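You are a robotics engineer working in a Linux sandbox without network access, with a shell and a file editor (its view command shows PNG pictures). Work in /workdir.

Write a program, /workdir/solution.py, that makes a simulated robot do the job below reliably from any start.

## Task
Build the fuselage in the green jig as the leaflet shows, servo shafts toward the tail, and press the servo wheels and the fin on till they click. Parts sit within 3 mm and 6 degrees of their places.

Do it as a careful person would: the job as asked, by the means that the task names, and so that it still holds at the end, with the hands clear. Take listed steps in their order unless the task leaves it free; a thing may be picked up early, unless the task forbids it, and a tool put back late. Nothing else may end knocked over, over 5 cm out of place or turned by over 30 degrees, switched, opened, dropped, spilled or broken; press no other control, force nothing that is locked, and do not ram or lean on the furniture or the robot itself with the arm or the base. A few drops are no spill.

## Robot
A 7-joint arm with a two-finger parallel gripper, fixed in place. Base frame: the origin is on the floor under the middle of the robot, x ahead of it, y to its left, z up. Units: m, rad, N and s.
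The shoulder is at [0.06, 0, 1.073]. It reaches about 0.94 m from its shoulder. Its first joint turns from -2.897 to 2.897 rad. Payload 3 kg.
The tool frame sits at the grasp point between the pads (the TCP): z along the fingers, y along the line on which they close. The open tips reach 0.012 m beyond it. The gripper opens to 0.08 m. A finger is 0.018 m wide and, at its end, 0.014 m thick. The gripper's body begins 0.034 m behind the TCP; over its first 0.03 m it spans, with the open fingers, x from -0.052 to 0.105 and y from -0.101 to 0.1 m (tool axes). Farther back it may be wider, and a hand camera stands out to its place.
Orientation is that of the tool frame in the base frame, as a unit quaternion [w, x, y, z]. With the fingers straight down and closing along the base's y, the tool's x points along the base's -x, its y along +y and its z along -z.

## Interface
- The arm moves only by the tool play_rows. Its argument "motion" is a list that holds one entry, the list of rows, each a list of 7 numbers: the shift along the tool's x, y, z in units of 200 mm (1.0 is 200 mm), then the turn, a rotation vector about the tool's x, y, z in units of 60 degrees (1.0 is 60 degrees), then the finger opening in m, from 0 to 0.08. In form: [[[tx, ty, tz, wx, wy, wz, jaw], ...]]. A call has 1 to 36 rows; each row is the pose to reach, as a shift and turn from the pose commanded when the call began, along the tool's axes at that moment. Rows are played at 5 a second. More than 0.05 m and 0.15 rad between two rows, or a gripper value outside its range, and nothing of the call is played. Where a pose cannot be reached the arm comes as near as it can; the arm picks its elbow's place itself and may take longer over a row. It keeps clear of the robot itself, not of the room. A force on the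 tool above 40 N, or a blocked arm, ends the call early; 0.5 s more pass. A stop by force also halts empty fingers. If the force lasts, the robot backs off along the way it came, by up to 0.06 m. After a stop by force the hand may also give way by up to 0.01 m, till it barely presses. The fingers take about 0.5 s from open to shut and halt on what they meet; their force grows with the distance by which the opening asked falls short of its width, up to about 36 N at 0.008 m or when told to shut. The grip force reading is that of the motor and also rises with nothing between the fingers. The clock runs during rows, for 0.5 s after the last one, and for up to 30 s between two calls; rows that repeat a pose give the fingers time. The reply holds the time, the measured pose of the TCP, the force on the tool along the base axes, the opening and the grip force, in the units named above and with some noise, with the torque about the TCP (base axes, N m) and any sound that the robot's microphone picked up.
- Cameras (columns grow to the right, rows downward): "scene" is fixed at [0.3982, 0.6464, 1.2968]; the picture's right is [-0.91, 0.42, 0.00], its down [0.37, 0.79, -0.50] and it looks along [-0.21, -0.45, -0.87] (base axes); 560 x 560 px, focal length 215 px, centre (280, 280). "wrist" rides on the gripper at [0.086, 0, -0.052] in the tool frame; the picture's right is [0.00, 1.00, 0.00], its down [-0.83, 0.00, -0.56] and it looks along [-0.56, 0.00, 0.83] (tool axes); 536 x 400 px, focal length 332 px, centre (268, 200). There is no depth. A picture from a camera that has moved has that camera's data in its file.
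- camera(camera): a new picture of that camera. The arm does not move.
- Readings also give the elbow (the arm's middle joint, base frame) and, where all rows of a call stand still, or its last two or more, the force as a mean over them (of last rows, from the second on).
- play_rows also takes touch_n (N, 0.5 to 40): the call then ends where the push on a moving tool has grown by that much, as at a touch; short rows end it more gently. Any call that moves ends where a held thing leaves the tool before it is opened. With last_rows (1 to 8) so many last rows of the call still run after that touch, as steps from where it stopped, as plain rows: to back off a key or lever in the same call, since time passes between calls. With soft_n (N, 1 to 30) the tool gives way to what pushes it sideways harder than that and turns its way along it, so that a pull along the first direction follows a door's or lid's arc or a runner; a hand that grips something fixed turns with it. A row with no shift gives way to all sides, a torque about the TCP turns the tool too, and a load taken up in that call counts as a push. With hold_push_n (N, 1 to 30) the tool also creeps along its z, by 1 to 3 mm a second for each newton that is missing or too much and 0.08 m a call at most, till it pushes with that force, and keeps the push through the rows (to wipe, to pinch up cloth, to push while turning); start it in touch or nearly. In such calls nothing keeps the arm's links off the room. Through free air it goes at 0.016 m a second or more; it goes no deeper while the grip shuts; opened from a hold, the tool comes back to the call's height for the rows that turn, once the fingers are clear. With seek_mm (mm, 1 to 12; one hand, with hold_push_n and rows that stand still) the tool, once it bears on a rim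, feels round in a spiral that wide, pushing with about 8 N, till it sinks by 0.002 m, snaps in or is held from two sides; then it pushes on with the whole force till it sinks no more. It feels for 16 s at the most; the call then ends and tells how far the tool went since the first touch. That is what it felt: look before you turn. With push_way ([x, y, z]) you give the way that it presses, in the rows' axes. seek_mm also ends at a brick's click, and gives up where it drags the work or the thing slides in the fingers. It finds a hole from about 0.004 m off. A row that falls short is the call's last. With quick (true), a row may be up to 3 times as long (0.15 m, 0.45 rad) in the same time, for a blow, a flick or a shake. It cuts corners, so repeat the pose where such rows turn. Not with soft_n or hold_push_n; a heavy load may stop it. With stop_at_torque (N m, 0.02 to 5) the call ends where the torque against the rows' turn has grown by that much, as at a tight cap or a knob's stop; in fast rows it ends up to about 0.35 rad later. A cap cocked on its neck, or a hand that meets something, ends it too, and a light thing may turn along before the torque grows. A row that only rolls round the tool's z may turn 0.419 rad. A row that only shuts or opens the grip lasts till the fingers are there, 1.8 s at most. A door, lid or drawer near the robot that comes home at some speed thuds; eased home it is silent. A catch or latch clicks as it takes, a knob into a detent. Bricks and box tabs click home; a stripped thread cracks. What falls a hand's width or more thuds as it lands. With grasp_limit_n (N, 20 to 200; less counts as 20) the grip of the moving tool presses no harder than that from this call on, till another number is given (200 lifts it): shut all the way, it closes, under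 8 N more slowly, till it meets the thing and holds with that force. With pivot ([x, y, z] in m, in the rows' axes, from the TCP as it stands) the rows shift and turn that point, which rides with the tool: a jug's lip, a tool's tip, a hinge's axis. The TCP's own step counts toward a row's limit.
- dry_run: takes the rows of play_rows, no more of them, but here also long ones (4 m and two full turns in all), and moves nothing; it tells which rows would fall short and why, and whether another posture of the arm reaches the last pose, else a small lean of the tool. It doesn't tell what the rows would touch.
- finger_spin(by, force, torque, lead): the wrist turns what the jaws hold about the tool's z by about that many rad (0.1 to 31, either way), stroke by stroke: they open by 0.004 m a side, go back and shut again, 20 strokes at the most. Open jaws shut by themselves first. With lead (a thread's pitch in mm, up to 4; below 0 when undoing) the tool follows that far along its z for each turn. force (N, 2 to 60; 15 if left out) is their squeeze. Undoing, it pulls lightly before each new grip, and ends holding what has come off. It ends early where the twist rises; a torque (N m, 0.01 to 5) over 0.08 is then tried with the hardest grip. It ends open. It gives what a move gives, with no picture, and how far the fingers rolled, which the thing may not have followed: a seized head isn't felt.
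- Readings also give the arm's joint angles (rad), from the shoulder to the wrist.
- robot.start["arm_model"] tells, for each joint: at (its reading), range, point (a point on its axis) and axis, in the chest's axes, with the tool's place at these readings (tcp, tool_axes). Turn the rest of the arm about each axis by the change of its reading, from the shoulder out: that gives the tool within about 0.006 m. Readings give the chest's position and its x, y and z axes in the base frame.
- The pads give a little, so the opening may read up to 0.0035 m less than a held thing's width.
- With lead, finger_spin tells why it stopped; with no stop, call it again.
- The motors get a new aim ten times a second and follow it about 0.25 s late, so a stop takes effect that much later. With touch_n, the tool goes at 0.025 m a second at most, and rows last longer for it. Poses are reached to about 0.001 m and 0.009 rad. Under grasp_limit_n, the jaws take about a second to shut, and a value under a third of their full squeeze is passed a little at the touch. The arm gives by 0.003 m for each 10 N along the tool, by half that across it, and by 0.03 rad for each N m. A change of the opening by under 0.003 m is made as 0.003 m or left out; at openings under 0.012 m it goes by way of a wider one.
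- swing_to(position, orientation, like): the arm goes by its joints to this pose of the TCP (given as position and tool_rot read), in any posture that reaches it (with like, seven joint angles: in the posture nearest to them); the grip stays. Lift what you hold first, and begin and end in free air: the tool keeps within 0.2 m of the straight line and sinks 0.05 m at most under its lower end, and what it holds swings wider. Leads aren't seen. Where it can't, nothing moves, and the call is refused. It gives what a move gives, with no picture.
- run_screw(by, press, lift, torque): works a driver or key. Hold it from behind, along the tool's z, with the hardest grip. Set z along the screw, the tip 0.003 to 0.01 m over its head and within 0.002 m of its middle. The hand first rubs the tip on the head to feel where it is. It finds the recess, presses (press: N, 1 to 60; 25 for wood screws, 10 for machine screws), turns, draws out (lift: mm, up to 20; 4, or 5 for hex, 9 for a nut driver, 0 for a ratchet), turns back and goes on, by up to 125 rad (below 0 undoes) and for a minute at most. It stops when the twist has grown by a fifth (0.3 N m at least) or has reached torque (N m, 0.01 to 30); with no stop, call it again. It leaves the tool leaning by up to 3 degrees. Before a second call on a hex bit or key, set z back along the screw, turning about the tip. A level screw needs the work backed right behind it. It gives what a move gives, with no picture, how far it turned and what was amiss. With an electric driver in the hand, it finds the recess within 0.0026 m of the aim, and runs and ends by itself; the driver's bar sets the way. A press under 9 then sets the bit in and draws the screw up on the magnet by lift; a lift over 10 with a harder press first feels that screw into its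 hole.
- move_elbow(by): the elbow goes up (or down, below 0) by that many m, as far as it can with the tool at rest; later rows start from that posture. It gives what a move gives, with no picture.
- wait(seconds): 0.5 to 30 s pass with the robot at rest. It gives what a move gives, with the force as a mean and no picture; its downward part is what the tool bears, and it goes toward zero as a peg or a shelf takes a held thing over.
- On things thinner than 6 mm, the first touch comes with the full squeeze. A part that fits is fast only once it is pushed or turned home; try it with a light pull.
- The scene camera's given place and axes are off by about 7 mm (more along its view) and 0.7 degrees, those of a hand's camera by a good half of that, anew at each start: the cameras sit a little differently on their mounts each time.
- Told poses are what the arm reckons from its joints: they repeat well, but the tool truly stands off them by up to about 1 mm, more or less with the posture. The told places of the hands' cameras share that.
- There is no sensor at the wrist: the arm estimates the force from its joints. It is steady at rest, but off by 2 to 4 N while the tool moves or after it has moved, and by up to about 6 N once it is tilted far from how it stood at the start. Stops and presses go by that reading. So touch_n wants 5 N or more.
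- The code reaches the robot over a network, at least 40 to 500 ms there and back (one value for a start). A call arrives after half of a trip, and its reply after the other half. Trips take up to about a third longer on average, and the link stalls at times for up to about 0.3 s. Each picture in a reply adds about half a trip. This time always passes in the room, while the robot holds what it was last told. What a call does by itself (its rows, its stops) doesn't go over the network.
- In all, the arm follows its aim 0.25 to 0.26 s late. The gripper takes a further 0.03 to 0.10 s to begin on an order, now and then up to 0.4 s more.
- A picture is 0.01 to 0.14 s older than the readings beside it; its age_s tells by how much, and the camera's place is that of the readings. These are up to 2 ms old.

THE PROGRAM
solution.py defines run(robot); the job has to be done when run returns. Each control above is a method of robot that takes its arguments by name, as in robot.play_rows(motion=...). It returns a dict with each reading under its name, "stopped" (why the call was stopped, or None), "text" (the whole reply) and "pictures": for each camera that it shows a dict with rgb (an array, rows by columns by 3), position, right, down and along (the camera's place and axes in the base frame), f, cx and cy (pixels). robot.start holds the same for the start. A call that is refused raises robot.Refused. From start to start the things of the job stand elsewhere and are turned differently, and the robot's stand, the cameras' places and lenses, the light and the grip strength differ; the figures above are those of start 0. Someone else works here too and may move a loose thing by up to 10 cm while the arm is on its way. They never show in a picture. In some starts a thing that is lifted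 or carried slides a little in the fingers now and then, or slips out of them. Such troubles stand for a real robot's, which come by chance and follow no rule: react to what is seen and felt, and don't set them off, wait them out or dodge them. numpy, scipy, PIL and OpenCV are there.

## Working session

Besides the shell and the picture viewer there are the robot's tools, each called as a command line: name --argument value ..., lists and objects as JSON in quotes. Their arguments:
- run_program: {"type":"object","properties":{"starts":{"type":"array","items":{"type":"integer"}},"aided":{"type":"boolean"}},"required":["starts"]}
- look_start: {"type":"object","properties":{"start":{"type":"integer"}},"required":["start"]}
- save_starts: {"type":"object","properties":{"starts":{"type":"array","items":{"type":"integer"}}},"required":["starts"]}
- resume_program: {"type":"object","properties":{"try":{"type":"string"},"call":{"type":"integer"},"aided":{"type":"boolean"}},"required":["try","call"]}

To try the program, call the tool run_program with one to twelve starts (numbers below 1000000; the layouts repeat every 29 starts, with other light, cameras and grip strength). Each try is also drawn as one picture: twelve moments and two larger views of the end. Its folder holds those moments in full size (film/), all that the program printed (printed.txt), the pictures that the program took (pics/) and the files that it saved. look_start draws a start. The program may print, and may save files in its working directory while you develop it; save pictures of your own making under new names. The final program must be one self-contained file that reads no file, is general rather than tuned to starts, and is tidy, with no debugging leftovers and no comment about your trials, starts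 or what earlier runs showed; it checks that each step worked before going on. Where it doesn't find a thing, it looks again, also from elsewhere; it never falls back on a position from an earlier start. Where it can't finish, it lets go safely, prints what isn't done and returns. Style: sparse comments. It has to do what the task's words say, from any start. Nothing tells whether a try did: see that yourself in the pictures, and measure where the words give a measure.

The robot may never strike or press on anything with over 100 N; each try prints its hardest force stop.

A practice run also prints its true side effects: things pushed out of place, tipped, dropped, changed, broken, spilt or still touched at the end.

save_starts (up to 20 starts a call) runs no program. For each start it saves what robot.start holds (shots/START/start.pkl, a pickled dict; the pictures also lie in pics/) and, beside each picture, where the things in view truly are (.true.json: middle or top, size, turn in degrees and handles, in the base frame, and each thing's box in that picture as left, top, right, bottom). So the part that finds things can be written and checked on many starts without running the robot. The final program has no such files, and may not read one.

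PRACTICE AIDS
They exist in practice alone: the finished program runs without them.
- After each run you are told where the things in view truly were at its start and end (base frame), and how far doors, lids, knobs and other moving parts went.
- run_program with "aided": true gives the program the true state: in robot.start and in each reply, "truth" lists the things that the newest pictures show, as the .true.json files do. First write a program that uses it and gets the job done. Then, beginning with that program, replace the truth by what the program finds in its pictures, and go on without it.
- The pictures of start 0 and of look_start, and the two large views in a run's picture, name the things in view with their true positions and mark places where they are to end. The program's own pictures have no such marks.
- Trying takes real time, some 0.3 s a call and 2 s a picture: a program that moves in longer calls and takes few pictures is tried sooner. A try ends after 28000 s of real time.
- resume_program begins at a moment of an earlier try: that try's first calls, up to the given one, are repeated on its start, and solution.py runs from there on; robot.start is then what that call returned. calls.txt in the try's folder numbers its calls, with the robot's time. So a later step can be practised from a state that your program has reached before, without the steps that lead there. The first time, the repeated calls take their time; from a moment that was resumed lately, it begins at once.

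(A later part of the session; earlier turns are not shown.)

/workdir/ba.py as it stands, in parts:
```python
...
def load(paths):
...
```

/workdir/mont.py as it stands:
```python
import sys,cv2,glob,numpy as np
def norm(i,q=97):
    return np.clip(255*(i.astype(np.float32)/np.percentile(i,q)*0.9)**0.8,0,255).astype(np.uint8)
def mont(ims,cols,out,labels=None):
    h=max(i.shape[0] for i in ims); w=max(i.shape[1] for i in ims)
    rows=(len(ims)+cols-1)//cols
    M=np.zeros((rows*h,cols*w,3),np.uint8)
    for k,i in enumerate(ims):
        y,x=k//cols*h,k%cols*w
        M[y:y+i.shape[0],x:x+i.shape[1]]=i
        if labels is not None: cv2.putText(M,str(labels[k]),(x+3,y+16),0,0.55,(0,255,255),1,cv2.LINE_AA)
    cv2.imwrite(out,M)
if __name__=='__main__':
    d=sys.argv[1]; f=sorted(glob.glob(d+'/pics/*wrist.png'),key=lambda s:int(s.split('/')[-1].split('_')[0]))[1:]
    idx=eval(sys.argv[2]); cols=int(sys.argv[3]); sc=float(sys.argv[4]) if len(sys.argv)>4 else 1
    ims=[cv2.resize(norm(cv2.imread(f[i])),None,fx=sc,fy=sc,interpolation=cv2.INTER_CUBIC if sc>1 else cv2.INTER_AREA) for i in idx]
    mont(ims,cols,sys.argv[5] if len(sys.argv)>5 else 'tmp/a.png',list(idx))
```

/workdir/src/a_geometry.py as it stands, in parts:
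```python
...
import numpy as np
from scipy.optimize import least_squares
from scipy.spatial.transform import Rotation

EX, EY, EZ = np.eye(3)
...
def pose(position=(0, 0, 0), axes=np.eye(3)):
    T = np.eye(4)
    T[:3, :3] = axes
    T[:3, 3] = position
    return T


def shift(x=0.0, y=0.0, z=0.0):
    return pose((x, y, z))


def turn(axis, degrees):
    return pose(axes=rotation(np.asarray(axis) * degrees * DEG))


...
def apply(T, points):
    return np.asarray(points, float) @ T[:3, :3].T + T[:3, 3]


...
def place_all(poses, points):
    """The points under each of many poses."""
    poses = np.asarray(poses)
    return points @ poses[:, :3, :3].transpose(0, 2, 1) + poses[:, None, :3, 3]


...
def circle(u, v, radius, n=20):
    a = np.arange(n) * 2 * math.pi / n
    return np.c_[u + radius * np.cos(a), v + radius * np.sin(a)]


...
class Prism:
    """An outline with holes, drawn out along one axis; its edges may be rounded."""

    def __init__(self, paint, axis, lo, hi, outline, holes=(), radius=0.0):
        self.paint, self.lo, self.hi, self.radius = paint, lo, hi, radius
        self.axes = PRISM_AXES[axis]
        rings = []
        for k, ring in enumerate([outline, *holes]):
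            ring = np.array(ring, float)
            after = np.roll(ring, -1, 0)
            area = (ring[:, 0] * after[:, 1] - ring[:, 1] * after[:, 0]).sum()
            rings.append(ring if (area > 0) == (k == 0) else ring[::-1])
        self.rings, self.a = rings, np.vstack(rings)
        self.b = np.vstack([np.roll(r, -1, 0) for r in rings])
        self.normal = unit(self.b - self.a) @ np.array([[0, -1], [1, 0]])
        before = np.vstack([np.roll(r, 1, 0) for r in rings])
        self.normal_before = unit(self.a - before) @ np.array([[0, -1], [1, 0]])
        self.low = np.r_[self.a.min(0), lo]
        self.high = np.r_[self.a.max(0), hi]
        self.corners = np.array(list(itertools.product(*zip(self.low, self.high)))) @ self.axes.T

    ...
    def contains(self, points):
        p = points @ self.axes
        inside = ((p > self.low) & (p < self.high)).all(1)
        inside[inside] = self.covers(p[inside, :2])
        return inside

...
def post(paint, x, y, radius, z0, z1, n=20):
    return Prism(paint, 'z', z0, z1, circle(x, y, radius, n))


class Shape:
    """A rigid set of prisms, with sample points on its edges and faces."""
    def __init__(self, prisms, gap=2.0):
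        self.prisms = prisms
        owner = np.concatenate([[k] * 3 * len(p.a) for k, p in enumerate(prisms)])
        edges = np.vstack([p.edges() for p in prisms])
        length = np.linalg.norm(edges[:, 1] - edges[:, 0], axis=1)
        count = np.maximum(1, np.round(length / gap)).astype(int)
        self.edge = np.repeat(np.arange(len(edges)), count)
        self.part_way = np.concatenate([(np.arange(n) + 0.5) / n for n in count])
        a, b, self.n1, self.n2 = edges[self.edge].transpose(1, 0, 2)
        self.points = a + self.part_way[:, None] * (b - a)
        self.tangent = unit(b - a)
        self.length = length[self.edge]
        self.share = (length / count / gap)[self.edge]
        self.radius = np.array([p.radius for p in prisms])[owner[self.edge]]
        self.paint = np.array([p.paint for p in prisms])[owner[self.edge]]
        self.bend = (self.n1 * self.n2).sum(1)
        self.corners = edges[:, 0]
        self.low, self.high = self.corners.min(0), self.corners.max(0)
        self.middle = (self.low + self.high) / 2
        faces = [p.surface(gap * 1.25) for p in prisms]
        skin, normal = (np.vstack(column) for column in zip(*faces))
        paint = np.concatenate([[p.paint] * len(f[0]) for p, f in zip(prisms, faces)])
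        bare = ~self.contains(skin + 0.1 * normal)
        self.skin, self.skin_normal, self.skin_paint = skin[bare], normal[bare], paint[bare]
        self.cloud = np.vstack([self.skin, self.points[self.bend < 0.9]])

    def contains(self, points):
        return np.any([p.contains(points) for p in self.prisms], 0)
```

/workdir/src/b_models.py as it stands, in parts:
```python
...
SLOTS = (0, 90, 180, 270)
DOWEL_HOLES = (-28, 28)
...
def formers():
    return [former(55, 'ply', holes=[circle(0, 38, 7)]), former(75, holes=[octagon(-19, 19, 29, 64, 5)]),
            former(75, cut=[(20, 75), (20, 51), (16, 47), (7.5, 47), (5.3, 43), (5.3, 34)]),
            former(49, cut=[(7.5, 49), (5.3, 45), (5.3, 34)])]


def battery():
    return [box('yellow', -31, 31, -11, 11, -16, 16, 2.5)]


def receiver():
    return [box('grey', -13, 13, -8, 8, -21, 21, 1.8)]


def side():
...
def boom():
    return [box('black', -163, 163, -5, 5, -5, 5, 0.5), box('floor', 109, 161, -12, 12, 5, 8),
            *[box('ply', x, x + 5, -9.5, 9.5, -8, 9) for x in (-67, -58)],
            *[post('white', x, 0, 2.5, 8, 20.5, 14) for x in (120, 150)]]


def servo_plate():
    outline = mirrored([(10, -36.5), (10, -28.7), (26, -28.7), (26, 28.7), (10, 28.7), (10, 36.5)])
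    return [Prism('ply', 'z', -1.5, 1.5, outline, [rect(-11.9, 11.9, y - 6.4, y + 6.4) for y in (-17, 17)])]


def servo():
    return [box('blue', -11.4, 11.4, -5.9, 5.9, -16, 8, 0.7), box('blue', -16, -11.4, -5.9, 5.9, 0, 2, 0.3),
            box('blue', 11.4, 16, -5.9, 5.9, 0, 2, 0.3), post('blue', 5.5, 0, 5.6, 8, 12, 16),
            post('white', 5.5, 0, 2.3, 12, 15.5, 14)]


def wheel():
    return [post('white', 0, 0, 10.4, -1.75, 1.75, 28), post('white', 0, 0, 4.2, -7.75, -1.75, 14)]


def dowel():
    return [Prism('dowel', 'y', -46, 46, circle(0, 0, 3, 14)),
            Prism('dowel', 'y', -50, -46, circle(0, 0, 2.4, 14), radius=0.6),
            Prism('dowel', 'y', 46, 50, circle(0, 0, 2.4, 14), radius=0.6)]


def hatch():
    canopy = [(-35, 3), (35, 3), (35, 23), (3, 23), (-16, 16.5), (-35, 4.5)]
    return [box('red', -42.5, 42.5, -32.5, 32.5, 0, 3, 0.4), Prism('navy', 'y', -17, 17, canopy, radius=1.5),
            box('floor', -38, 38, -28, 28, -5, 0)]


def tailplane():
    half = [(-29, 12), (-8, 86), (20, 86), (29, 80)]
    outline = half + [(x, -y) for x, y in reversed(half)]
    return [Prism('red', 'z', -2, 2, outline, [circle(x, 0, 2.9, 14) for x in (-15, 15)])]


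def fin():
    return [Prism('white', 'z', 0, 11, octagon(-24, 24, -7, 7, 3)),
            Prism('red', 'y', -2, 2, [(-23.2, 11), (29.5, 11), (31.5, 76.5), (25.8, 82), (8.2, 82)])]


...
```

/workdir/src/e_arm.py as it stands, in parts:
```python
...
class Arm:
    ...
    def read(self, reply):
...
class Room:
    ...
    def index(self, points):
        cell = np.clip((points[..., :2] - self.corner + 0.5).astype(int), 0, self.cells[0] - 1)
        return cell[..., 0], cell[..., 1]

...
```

View /workdir/tmp/a.png

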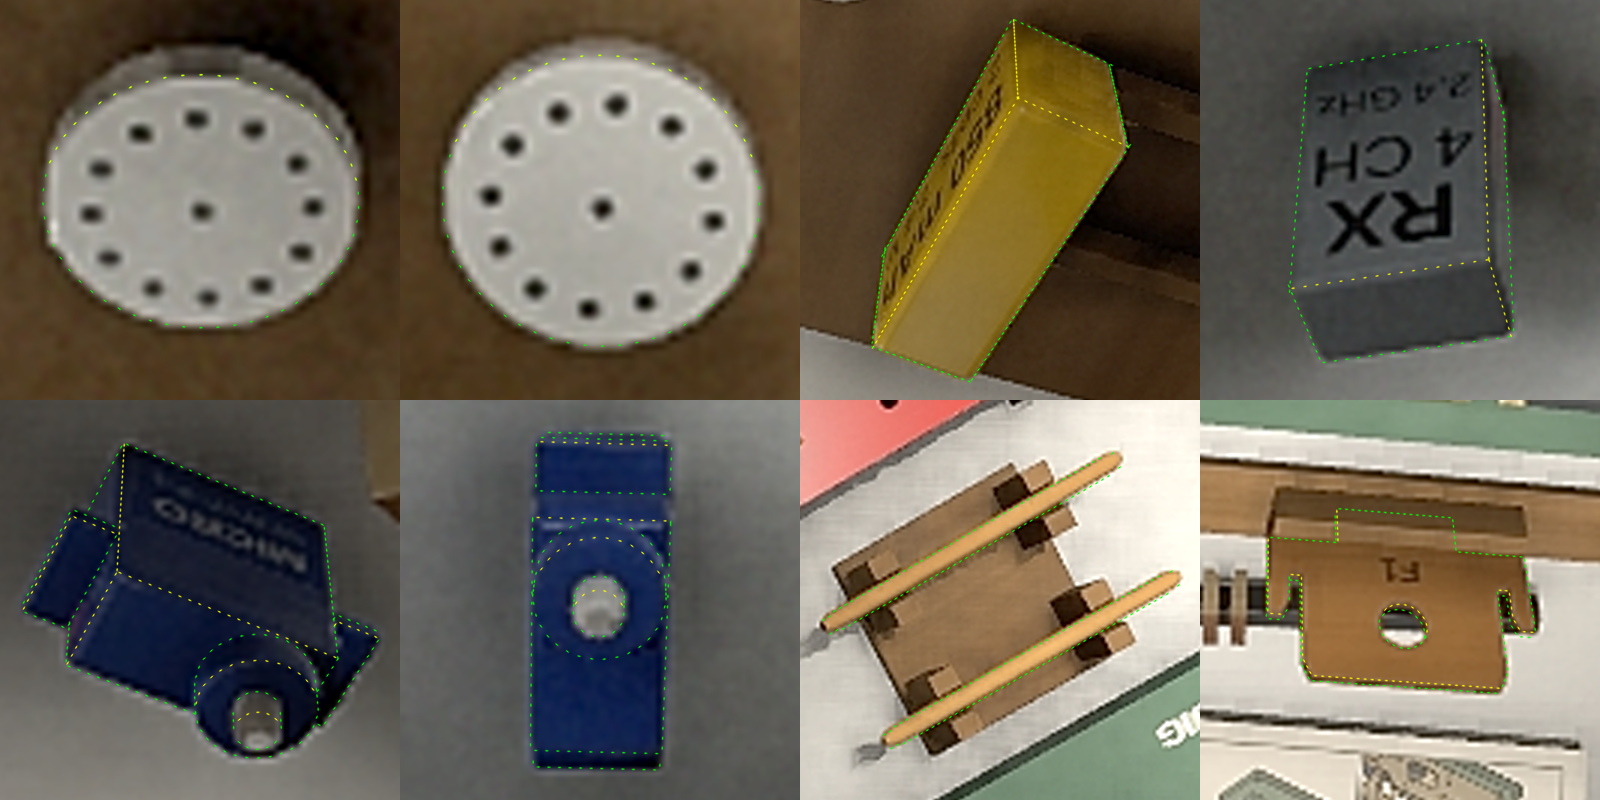

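```bash
cd /workdir; python3 - <<'E'
import pickle
L=pickle.load(open('runs/010_start36/log.pkl','rb'))
for t in L['things']: print(t['name'],t.get('size'),t.get('foot_top_z'),end='; ')
s=open('src/a_geometry.py').read()
s=s.replace('''def __init__(self, paint, axis, lo, hi, outline, holes=(), radius=0.0):
        self.paint, self.lo, self.hi, self.radius = paint, lo, hi, radius''','''def __init__(self, paint, axis, lo, hi, outline, holes=(), radius=0.0, faint_foot=False):
        self.paint, self.lo, self.hi, self.radius, self.faint_foot = paint, lo, hi, radius, faint_foot''')
s=s.replace('''        self.share = (length / count / gap)[self.edge]
''','''        faint = np.concatenate([np.repeat([p.faint_foot, False, False], len(p.a)) for p in prisms])
        self.share = (length / count / gap * np.where(faint, 0.15, 1))[self.edge]
''')
s=s.replace("from scipy.optimize import least_squares\n","from scipy.optimize import least_squares\nfrom scipy.spatial import cKDTree\n")
open('src/a_geometry.py','w').write(s)
s=open('src/b_models.py').read()
s=s.replace("circle(0, 38, 7)","circle(0, 40, 7)")
s=s.replace("return [post('white', 0, 0, 10.4, -1.75, 1.75, 28), post('white', 0, 0, 4.2, -7.75, -1.75, 14)]",
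"return [Prism('white', 'z', 5.5, 9, circle(0, 0, 10.55, 28), faint_foot=True), post('white', 0, 0, 4.2, 0, 5.5, 14)]")
s=s.replace("2.3, 12, 15.5, 14)","2.2, 12, 15.4, 14)")
i=s.index("def dowel"); j=s.index("def hatch")
s=s[:i]+'''def dowel():
    tips = [Prism('dowel', 'y', *sorted((sign * a, sign * b)), circle(0, 0, radius, 8), radius=0.3)
            for sign in (-1, 1) for a, b, radius in ((45.5, 48, 2.6), (48, 50, 1.9))]
    return [Prism('dowel', 'y', -45.5, 45.5, circle(0, 0, 3, 14)), *tips]


'''+s[j:]
open('src/b_models.py','w').write(s)
E
cat > src/f_parts.py <<'E'


# ---------------------------------------------------------------- the parts and their places

PAD = np.array(list(itertools.product(np.linspace(-8.4, 8.4, 13), [0], np.linspace(-8.4, 10.4, 20))))
HALF_TURN = turn(EZ, 180)


class Grip:
    """A way to hold a part: the tool's pose in the part's frame, and the width between the pads."""

    def __init__(self, tool, width, cost):
        self.tool, self.width, self.cost = tool, width, cost


def grips(shape, across, width, spots, backs=(0,), pitches=range(-60, 61, 10), cost=0.0):
    """Grips that shut across an axis, aimed at the spots and drawn back from them; much contact is cheap."""
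    axes = pose(axes=np.array([np.cross(across, -EZ), across, -EZ]).T)
    tools = np.array([shift(*spot) @ axes @ turn(EY, pitch) @ shift(z=-back)
                      for spot in spots for pitch in pitches for back in backs])
    touching = [shape.contains(place_all(tools, PAD + side * (width / 2 - 0.7) * EY).reshape(-1, 3)) for side in (-1, 1)]
    areas = (touching[0] & touching[1]).reshape(len(tools), -1).sum(1) * 1.39
    levers = np.linalg.norm((tools[:, :3, 3] - shape.middle)[:, :2], axis=1)
    return [Grip(tool @ flip, width, cost + 0.6 * math.log(1 + 100 / area) + lever / 80)
            for tool, area, lever in zip(tools, areas, levers) if area > 10 for flip in (np.eye(4), HALF_TURN)]


class Part:
    """One piece of the kit. It goes home along a straight line of the given length."""

    def __init__(self, name, shape, holds, goal, travel, twins=(), home=None, clicks=False):
        self.name, self.shape, self.grips, self.goal, self.travel = name, shape, holds, goal, travel
        self.twins = [np.eye(4), *twins]
        self.home, self.clicks = home, clicks
        self.pose, self.placed = None, False

    def cloud(self, T=None):
        return apply(self.pose if T is None else T, self.shape.cloud)


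def kit():
    """The parts in the leaflet's order."""
    all_round = range(-180, 180, 10)
    parts = []
    for name, shape, goal in (('battery', Shape(battery()), shift(45, 0, 35)),
                              ('receiver', Shape(receiver(), 1.5), shift(135, 0, 40))):
        holds = [grip for k in (0, 1) for grip in grips(shape, np.eye(3)[k], 2 * shape.high[k], [(0, 0, 0)],
                                                        range(0, 19, 3), all_round, shape.high[k] / 100)]
        parts.append(Part(name, shape, holds, goal, 9, [HALF_TURN]))
    names, racked = ('firewall', 'window former', 'forked former', 'low former'), (97, 321, -15, 209)
    for name, prisms, x, rack in zip(names, formers(), SLOTS, racked):
        shape = Shape(prisms)
        top = shape.high[2]
        holds = grips(shape, EX, 3, [(0, y, z) for y in (-22, 0, 22) for z in (top - 7, top - 14, 44)],
                      pitches=range(-30, 31, 10))
        holds += grips(shape, EY, 58.4, [(0, 0, top - 8)], (0, 4, 8), cost=3)
        parts.append(Part(name, shape, holds, shift(x, 0, 4), 12, [HALF_TURN], shift(rack, 105, 4) @ turn(EZ, 90)))
    shape = Shape(side())
    holds = grips(shape, EY, 3, [(x, 0, z) for x in (-20, 0, 20) for z in (52, 58)], pitches=range(-30, 31, 10))
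    parts += [Part('side', shape, holds, shift(135, y, 16), 25) for y in (31, -31)]
    shape = Shape(boom())
    holds = grips(shape, EY, 10, [(x, 0, 0) for x in range(-130, 100, 15)], (0, 3, 6), range(-40, 41, 10))
    parts.append(Part('boom', shape, holds, shift(330, 0, 43), 18))
    shape = Shape(servo_plate(), 1.5)
    holds = grips(shape, EX, 52, [(0, y, 0) for y in (-12, 0, 12)], (4, 7, 9, 10, 11, 12), range(-30, 31, 5))
    holds += grips(shape, EY, 73, [(0, 0, 0)], (4, 7, 9, 10, 11, 12), range(-30, 31, 5), 1)
    parts.append(Part('servo plate', shape, holds, shift(225, 0, 60.5), 7,
                      [HALF_TURN, turn(EX, 180), turn(EY, 180)]))
    shape = Shape(servo(), 1.2)
    holds = grips(shape, EX, 22.8, [(0, 0, 5)], (9.7, 11), range(-40, 41, 10))
    holds += grips(shape, EY, 11.8, [(0, 0, 3), (0, 0, -5)], (0, 5, 10, 13), all_round, 0.7)
    holds += grips(shape, EX, 32, [(0, 0, 1)], (0, 3, 6, 9), all_round, 0.7)
    parts += [Part('servo', shape, holds, shift(225, y, 62), 16) for y in (17, -17)]
    shape = Shape(wheel(), 1.2)
    holds = grips(shape, EX, 21, [(0, 0, 7.2)], (4, 6, 8, 10), range(-50, 51, 10))
    holds = [Grip(turn(EZ, a) @ g.tool, g.width, g.cost) for g in holds for a in range(0, 180, 30)]
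    parts += [Part('servo wheel', shape, holds, shift(230.5, y, 74), 4, [turn(EZ, a) for a in range(30, 360, 30)],
                   clicks=True) for y in (17, -17)]
    shape = Shape(dowel())
    holds = grips(shape, EX, 6, [(0, y, 0) for y in (-44, 44)], (0, 3), range(-20, 21, 10))
    holds += grips(shape, EX, 6, [(0, y, 0) for y in (-44, 0, 44)], (6, 8.5), range(-20, 21, 10), 0.5)
    parts += [Part('dowel', shape, holds, shift(135 + x, 0, 72), 83, [HALF_TURN], shift(410, y, 19) @ turn(EZ, 90))
              for x, y in zip(DOWEL_HOLES, (-80, -120))]
    shape = Shape(hatch())
    holds = grips(shape, EY, 34, [(x, 0, 12) for x in (8, 16)], (4, 7, 10), range(-40, 41, 10))
    holds += grips(shape, EY, 65, [(0, 0, 1.5)], (6, 9, 11), range(-40, 41, 10), 1)
    parts.append(Part('hatch', shape, holds, shift(43, 0, 61), 5))
    shape = Shape(tailplane())
    holds = grips(shape, EX, 58, [(0, 0, 0)], (6, 8, 9.5), range(-30, 31, 10))
    parts.append(Part('tailplane', shape, holds, shift(465, 0, 53), 13, [turn(EX, 180)]))
    shape = Shape(fin())
    holds = grips(shape, EY, 4, [(x, 0, z) for x in (8, 15) for z in (53, 60)], pitches=range(-30, 31, 10))
    parts.append(Part('fin', shape, holds, shift(465, 0, 55), 9, clicks=True))
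    return parts
E
python3 - <<'E'
exec(open('/workdir/dev.py').read())
t0=time.time()
for p in kit(): print(p.name,len(p.grips),'%.2f'%min(g.cost for g in p.grips),len(p.shape.cloud),end='; ')
print(time.time()-t0)
E
```

```text
forked former [0.003, 0.078, 0.075] [0.744, 0.819]; firewall [0.003, 0.078, 0.055] [0.744, 0.799]; low former [0.003, 0.078, 0.049] [0.744, 0.793]; window former [0.003, 0.078, 0.075] [0.744, 0.819]; nose hatch [0.085, 0.065, 0.028] [0.74, 0.768]; wing dowel [0.006, 0.1, 0.006] [0.756, 0.762]; wing dowel [0.006, 0.1, 0.006] [0.756, 0.762]; fuselage side [0.292, 0.003, 0.066] [0.746, 0.812]; fuselage side [0.292, 0.003, 0.066] [0.746, 0.812]; tail boom [0.326, 0.024, 0.03] [0.749, 0.791]; tailplane [0.058, 0.172, 0.004] [0.752, 0.756]; micro servo [0.032, 0.012, 0.032] [0.74, 0.772]; small battery [0.062, 0.022, 0.032] [0.744, 0.776]; receiver [0.026, 0.016, 0.042] [0.74, 0.782]; servo plate [0.052, 0.073, 0.003] [0.755, 0.759]; tail fin [0.056, 0.014, 0.082] [0.744, 0.826]; fuselage leaflet [0.42, 0.193, 0.265] [0.74, 1.005]; micro servo [0.032, 0.012, 0.032] [0.74, 0.772]; servo wheel [0.021, 0.021, 0.009] [0.744, 0.753]; servo wheel [0.021, 0.021, 0.009] [0.744, 0.753]; battery 1008 0.26 1566; receiver 1008 0.23 1488; firewall 204 0.23 1521; window former 190 0.23 1739; forked former 176 0.37 1680; low former 204 0.19 1396; side 84 0.15 5782; side 84 0.15 5782; boom 864 0.27 3854; servo plate 600 0.58 2564; servo 900 0.66 1573; servo 900 0.66 1573; servo wheel 528 0.92 634; servo wheel 528 0.92 634; dowel 100 1.02 668; dowel 100 1.02 668; hatch 162 0.22 3412; tailplane 42 0.51 3510; fin 56 0.20 1760; 0.3358137607574463
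```

```bash
cd /workdir && ls && wc -l src/*.py
```

```text
__pycache__
ba.py
dev.py
lib0.py
meas.py
mont.py
pfit.py
pics
runs
shots
solution.py
src
start0
tmp
  238 src/a_geometry.py
  119 src/b_models.py
  154 src/c_edges.py
  262 src/c_search.py
   67 src/d_jig.py
  179 src/e_arm.py
   94 src/f_parts.py
 1113 total
```

```bash
cd /workdir && cat src/a_geometry.py src/b_models.py
```

```text
"""Builds the model fuselage in its jig.

Lengths are in mm. Poses are 4x4 matrices, mostly in the jig's frame: x from the
nose slot to the tail, y toward the rack of formers, z up from the table.
"""
import itertools
import math

import cv2
import numpy as np
from scipy.optimize import least_squares
from scipy.spatial import cKDTree
from scipy.spatial.transform import Rotation

EX, EY, EZ = np.eye(3)
DEG = math.pi / 180


# ---------------------------------------------------------------- poses

def unit(v):
    v = np.asarray(v, float)
    return v / np.maximum(np.linalg.norm(v, axis=-1, keepdims=True), 1e-12)


def rotation(vector):
    return cv2.Rodrigues(np.asarray(vector, float))[0]


def rotvec(matrix):
    return Rotation.from_matrix(matrix[:3, :3]).as_rotvec()


def pose(position=(0, 0, 0), axes=np.eye(3)):
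    T = np.eye(4)
    T[:3, :3] = axes
    T[:3, 3] = position
    return T


def shift(x=0.0, y=0.0, z=0.0):
    return pose((x, y, z))


def turn(axis, degrees):
    return pose(axes=rotation(np.asarray(axis) * degrees * DEG))


def inv(T):
    return pose(-T[:3, :3].T @ T[:3, 3], T[:3, :3].T)


def apply(T, points):
    return np.asarray(points, float) @ T[:3, :3].T + T[:3, 3]


def nudged(T, step):
    """T moved by a shift and a rotation vector along its own axes."""
    return T @ pose(step[:3], rotation(step[3:]))


def difference(A, B):
    """The step that takes A to B."""
    D = inv(A) @ B
    return np.r_[D[:3, 3], rotvec(D)]


def apart(A, B):
    d = difference(A, B)
    return np.linalg.norm(d[:3]), np.linalg.norm(d[3:]) / DEG


def heading(T):
    return math.atan2(T[1, 0], T[0, 0]) / DEG


def stiffness(mm, degrees):
    """Information matrix of a pose that is known this well."""
    sigma = np.r_[np.broadcast_to(mm, 3), np.broadcast_to(degrees, 3) * DEG]
    return np.diag(1 / sigma ** 2)


def adjoint(T):
    """Turns a step along the axes of T into the same step in the frame that T is given in."""
    R = T[:3, :3]
    return np.block([[R, np.cross(T[:3, 3], R.T).T], [np.zeros((3, 3)), R]])


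def place_all(poses, points):
    """The points under each of many poses."""
    poses = np.asarray(poses)
    return points @ poses[:, :3, :3].transpose(0, 2, 1) + poses[:, None, :3, 3]


# ---------------------------------------------------------------- solids

PRISM_AXES = {'x': np.array([EY, EZ, EX]).T, 'y': np.array([EX, EZ, EY]).T, 'z': np.eye(3)}


def rect(u0, u1, v0, v1):
    return [(u0, v0), (u1, v0), (u1, v1), (u0, v1)]


def octagon(u0, u1, v0, v1, cut):
    return [(u0 + cut, v0), (u1 - cut, v0), (u1, v0 + cut), (u1, v1 - cut),
            (u1 - cut, v1), (u0 + cut, v1), (u0, v1 - cut), (u0, v0 + cut)]


def circle(u, v, radius, n=20):
    a = np.arange(n) * 2 * math.pi / n
    return np.c_[u + radius * np.cos(a), v + radius * np.sin(a)]


def mirrored(half):
    return list(half) + [(-u, v) for u, v in reversed(half)]


class Prism:
    """An outline with holes, drawn out along one axis; its edges may be rounded."""

    def __init__(self, paint, axis, lo, hi, outline, holes=(), radius=0.0, faint_foot=False):
        self.paint, self.lo, self.hi, self.radius, self.faint_foot = paint, lo, hi, radius, faint_foot
        self.axes = PRISM_AXES[axis]
        rings = []
        for k, ring in enumerate([outline, *holes]):
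            ring = np.array(ring, float)
            after = np.roll(ring, -1, 0)
            area = (ring[:, 0] * after[:, 1] - ring[:, 1] * after[:, 0]).sum()
            rings.append(ring if (area > 0) == (k == 0) else ring[::-1])
        self.rings, self.a = rings, np.vstack(rings)
        self.b = np.vstack([np.roll(r, -1, 0) for r in rings])
        self.normal = unit(self.b - self.a) @ np.array([[0, -1], [1, 0]])
        before = np.vstack([np.roll(r, 1, 0) for r in rings])
        self.normal_before = unit(self.a - before) @ np.array([[0, -1], [1, 0]])
        self.low = np.r_[self.a.min(0), lo]
        self.high = np.r_[self.a.max(0), hi]
        self.corners = np.array(list(itertools.product(*zip(self.low, self.high)))) @ self.axes.T

    def lift(self, uv, w):
        return np.c_[uv, np.broadcast_to(w, len(uv))] @ self.axes.T

    def edges(self):
        """Per edge: both ends and the normals of the two faces that meet there."""
        a0, a1 = self.lift(self.a, self.lo), self.lift(self.a, self.hi)
        b0, b1 = self.lift(self.b, self.lo), self.lift(self.b, self.hi)
        side, cap = self.lift(self.normal, 0), self.lift(0 * self.a, 1)
        return np.stack([np.vstack([a0, a1, a0]), np.vstack([b0, b1, a1]), np.vstack([side] * 3),
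                         np.vstack([-cap, cap, self.lift(self.normal_before, 0)])], 1)

    def covers(self, uv):
        a, b = self.a[None], self.b[None]
        u, v = uv[:, None, 0], uv[:, None, 1]
        spans = (a[..., 1] > v) != (b[..., 1] > v)
        slope = (b[..., 0] - a[..., 0]) / (b[..., 1] - a[..., 1] + 1e-12)
        return (spans & (u < a[..., 0] + (v - a[..., 1]) * slope)).sum(1) % 2 == 1

    def contains(self, points):
        p = points @ self.axes
        inside = ((p > self.low) & (p < self.high)).all(1)
        inside[inside] = self.covers(p[inside, :2])
        return inside

    def surface(self, gap):
        """Points and normals all over the faces."""
        def spaced(lo, hi):
            n = max(1, round((hi - lo) / gap))
            return lo + (np.arange(n) + 0.5) / n * (hi - lo)

        grid = np.array(list(itertools.product(*map(spaced, self.low[:2], self.high[:2]))))
        grid = grid[self.covers(grid)]
        points = [self.lift(grid, self.lo), self.lift(grid, self.hi)]
        normals = [self.lift(0 * grid, -1), self.lift(0 * grid, 1)]
        for a, b, n in zip(self.a, self.b, self.normal):
            length = np.linalg.norm(b - a)
            s, w = (m.ravel() for m in np.meshgrid(spaced(0, length), spaced(self.lo, self.hi)))
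            points.append(self.lift(a + s[:, None] * (b - a) / length, w))
            normals.append(self.lift(np.tile(n, (len(s), 1)), 0))
        return np.vstack(points), np.vstack(normals)

    def hides(self, points, eye, slack):
        """Which points lie more than slack behind the solid, seen from the eye."""
        p, e = points @ self.axes, eye @ self.axes
        ray = e - p
        first = (slack + self.radius) / np.linalg.norm(ray, axis=1)
        hidden = np.zeros(len(p), bool)
        if not self.lo <= e[2] <= self.hi:
            t = (np.clip(e[2], self.lo, self.hi) - p[:, 2]) / (ray[:, 2] + 1e-12)
            hidden = (t > first) & (t < 1)
            hidden[hidden] = self.covers(p[hidden, :2] + t[hidden, None] * ray[hidden, :2])
        front = ((e[:2] - self.a) * self.normal).sum(1) > 0
        a, n, along = self.a[front], self.normal[front], (self.b - self.a)[front]
        t = ((a * n).sum(1) - p[:, :2] @ n.T) / (ray[:, :2] @ n.T + 1e-12)
        w = p[:, 2:] + t * ray[:, 2:]
        s = (p[:, :2] @ along.T + t * (ray[:, :2] @ along.T) - (a * along).sum(1)) / (along ** 2).sum(1)
        crossing = (t > first[:, None]) & (t < 1) & (w > self.lo) & (w < self.hi) & (s >= 0) & (s <= 1)
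        return hidden | crossing.any(1)


def box(paint, x0, x1, y0, y1, z0, z1, radius=0.0):
    return Prism(paint, 'z', z0, z1, rect(x0, x1, y0, y1), radius=radius)


def post(paint, x, y, radius, z0, z1, n=20):
    return Prism(paint, 'z', z0, z1, circle(x, y, radius, n))


class Shape:
    """A rigid set of prisms, with sample points on its edges and faces."""

    def __init__(self, prisms, gap=2.0):
        self.prisms = prisms
        owner = np.concatenate([[k] * 3 * len(p.a) for k, p in enumerate(prisms)])
        edges = np.vstack([p.edges() for p in prisms])
        length = np.linalg.norm(edges[:, 1] - edges[:, 0], axis=1)
        count = np.maximum(1, np.round(length / gap)).astype(int)
        self.edge = np.repeat(np.arange(len(edges)), count)
        self.part_way = np.concatenate([(np.arange(n) + 0.5) / n for n in count])
        a, b, self.n1, self.n2 = edges[self.edge].transpose(1, 0, 2)
        self.points = a + self.part_way[:, None] * (b - a)
        self.tangent = unit(b - a)
        self.length = length[self.edge]
        faint = np.concatenate([np.repeat([p.faint_foot, False, False], len(p.a)) for p in prisms])
        self.share = (length / count / gap * np.where(faint, 0.15, 1))[self.edge]
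        self.radius = np.array([p.radius for p in prisms])[owner[self.edge]]
        self.paint = np.array([p.paint for p in prisms])[owner[self.edge]]
        self.bend = (self.n1 * self.n2).sum(1)
        self.corners = edges[:, 0]
        self.low, self.high = self.corners.min(0), self.corners.max(0)
        self.middle = (self.low + self.high) / 2
        faces = [p.surface(gap * 1.25) for p in prisms]
        skin, normal = (np.vstack(column) for column in zip(*faces))
        paint = np.concatenate([[p.paint] * len(f[0]) for p, f in zip(prisms, faces)])
        bare = ~self.contains(skin + 0.1 * normal)
        self.skin, self.skin_normal, self.skin_paint = skin[bare], normal[bare], paint[bare]
        self.cloud = np.vstack([self.skin, self.points[self.bend < 0.9]])

    def contains(self, points):
        return np.any([p.contains(points) for p in self.prisms], 0)


# ---------------------------------------------------------------- the kit

SLOTS = (0, 90, 180, 270)
DOWEL_HOLES = (-28, 28)


def jig():
    slots = [rect(x - 2.9, x + 2.9, -20, 20) for x in SLOTS]
    return [Prism('green', 'z', 0, 16, rect(-30, 500, -52, 52), slots),
            *[box('floor', x + 4, x + 86, -28.5, 28.5, 16, 19) for x in SLOTS[:3]],
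            Prism('black', 'z', 19, 28, rect(7, 83, -18, 18), [rect(13.2, 76.8, -11.8, 11.8)]),
            Prism('black', 'z', 19, 28, rect(115, 155, -15, 15), [rect(121.2, 148.8, -8.8, 8.8)]),
            Prism('green', 'x', 402, 418, mirrored([(20, 16), (20, 47), (7.4, 47), (5.4, 44), (5.4, 38)])),
            box('green', 453, 477, -12, 12, 16, 38, 0.8)]


def racks():
    def block(*size):
        return box('rack', *size, 0.8)

    def cradle(x0, x1, y, wide, gap, top, floor):
        outline = mirrored([(wide, 4), (wide, top), (gap, top), (gap, floor)])
        return Prism('rack', 'x', x0, x1, np.add(outline, (y, 0)))

    solids = [block(-65, 370, 87, 123, 0, 4), block(380, 440, -135, -65, 0, 4), block(535, 665, -185, 150, 0, 4)]
    for x in (-15, 97, 209, 321):
        solids += [block(x - 38, x + 38, 95, 103.1, 4, 14), block(x - 38, x + 38, 106.9, 115, 4, 14)]
    for x in (35, 205):
        solids += [block(x - 8, x + 8, -215, -78, 0, 4), cradle(x - 8, x + 8, -98, 14, 6, 26, 20)]
        solids += [cradle(x - 8, x + 8, y, 13, 2, 20, 6) for y in (-198, -153)]
    solids += [cradle(x, x + 8, y, 11, 3.4, 20, 16) for x in (380, 432) for y in (-120, -80)]
    solids += [block(x - 4, x + 4, -220, -150, 0, 12) for x in (365, 455)]
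    solids += [block(x - 3, x + 3, -10, 50, 4, 14) for x in (582, 618)]
    for x in (570, 632):
        solids += [Prism('rack', 'z', 4, 12, rect(x - 17, x + 17, -173.5, -150.5),
                         [rect(x - 12.2, x + 12.2, -168.7, -155.3)]),
                   post('rack', x, -112, 6, 4, 12, 16), post('rack', x, -112, 1.6, 12, 16, 8)]
    return solids


def former(height, paint='wood', cut=(), holes=()):
    half = [(18, 0), (18, 12), (39, 12), (39, 37), (34.5, 37), (32.8, 33), (32.8, 24), (29.2, 24),
            (29.2, height - 5), (26.7, height), *cut]
    return [Prism(paint, 'x', -1.5, 1.5, mirrored(half), holes)]


def formers():
    return [former(55, 'ply', holes=[circle(0, 40, 7)]), former(75, holes=[octagon(-19, 19, 29, 64, 5)]),
            former(75, cut=[(20, 75), (20, 51), (16, 47), (7.5, 47), (5.3, 43), (5.3, 34)]),
            former(49, cut=[(7.5, 49), (5.3, 45), (5.3, 34)])]


def battery():
    return [box('yellow', -31, 31, -11, 11, -16, 16, 2.5)]


def receiver():
    return [box('grey', -13, 13, -8, 8, -21, 21, 1.8)]


def side():
    bottom = [(x + u, v) for x in (-135, -45, 45, 135)
              for u, v in ((-3.3, 0), (-1.8, 4), (-1.8, 12), (1.8, 12), (1.8, 4), (3.3, 0))]
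    top = [(146, 0), (146, 36), (130, 50), (102.3, 50), (100.3, 47), (100.3, 43), (79.7, 43), (79.7, 47),
           (77.7, 50), (62, 50), (50, 66), (-41, 66), (-51, 45), (-146, 45), (-146, 0)]
    holes = [octagon(-28, 28, 14, 40, 8), octagon(62, 118, 12, 32, 7), *[circle(x, 56, 3.5, 10) for x in DOWEL_HOLES]]
    return [Prism('wood', 'y', -1.5, 1.5, bottom + top, holes)]


def boom():
    return [box('black', -163, 163, -5, 5, -5, 5, 0.5), box('floor', 109, 161, -12, 12, 5, 8),
            *[box('ply', x, x + 5, -9.5, 9.5, -8, 9) for x in (-67, -58)],
            *[post('white', x, 0, 2.5, 8, 20.5, 14) for x in (120, 150)]]


def servo_plate():
    outline = mirrored([(10, -36.5), (10, -28.7), (26, -28.7), (26, 28.7), (10, 28.7), (10, 36.5)])
    return [Prism('ply', 'z', -1.5, 1.5, outline, [rect(-11.9, 11.9, y - 6.4, y + 6.4) for y in (-17, 17)])]


def servo():
    return [box('blue', -11.4, 11.4, -5.9, 5.9, -16, 8, 0.7), box('blue', -16, -11.4, -5.9, 5.9, 0, 2, 0.3),
            box('blue', 11.4, 16, -5.9, 5.9, 0, 2, 0.3), post('blue', 5.5, 0, 5.6, 8, 12, 16),
            post('white', 5.5, 0, 2.2, 12, 15.4, 14)]


def wheel():
    return [Prism('white', 'z', 5.5, 9, circle(0, 0, 10.55, 28), faint_foot=True), post('white', 0, 0, 4.2, 0, 5.5, 14)]


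def dowel():
    tips = [Prism('dowel', 'y', *sorted((sign * a, sign * b)), circle(0, 0, radius, 8), radius=0.3)
            for sign in (-1, 1) for a, b, radius in ((45.5, 48, 2.6), (48, 50, 1.9))]
    return [Prism('dowel', 'y', -45.5, 45.5, circle(0, 0, 3, 14)), *tips]


def hatch():
    canopy = [(-35, 3), (35, 3), (35, 23), (3, 23), (-16, 16.5), (-35, 4.5)]
    return [box('red', -42.5, 42.5, -32.5, 32.5, 0, 3, 0.4), Prism('navy', 'y', -17, 17, canopy, radius=1.5),
            box('floor', -38, 38, -28, 28, -5, 0)]


def tailplane():
    half = [(-29, 12), (-8, 86), (20, 86), (29, 80)]
    outline = half + [(x, -y) for x, y in reversed(half)]
    return [Prism('red', 'z', -2, 2, outline, [circle(x, 0, 2.9, 14) for x in (-15, 15)])]


def fin():
    return [Prism('white', 'z', 0, 11, octagon(-24, 24, -7, 7, 3)),
            Prism('red', 'y', -2, 2, [(-23.2, 11), (29.5, 11), (31.5, 76.5), (25.8, 82), (8.2, 82)])]


FIXTURES = Shape(jig() + racks(), 2.5)
TABLE = Shape([box('table', -212, 697, -255, 455, -20, 0)], 40)
LEAFLET = Shape([box('paper', -210, 210, 0, 3, 0, 297)], 6)
LEAFLET_LEAN = turn(EX, -29)
```

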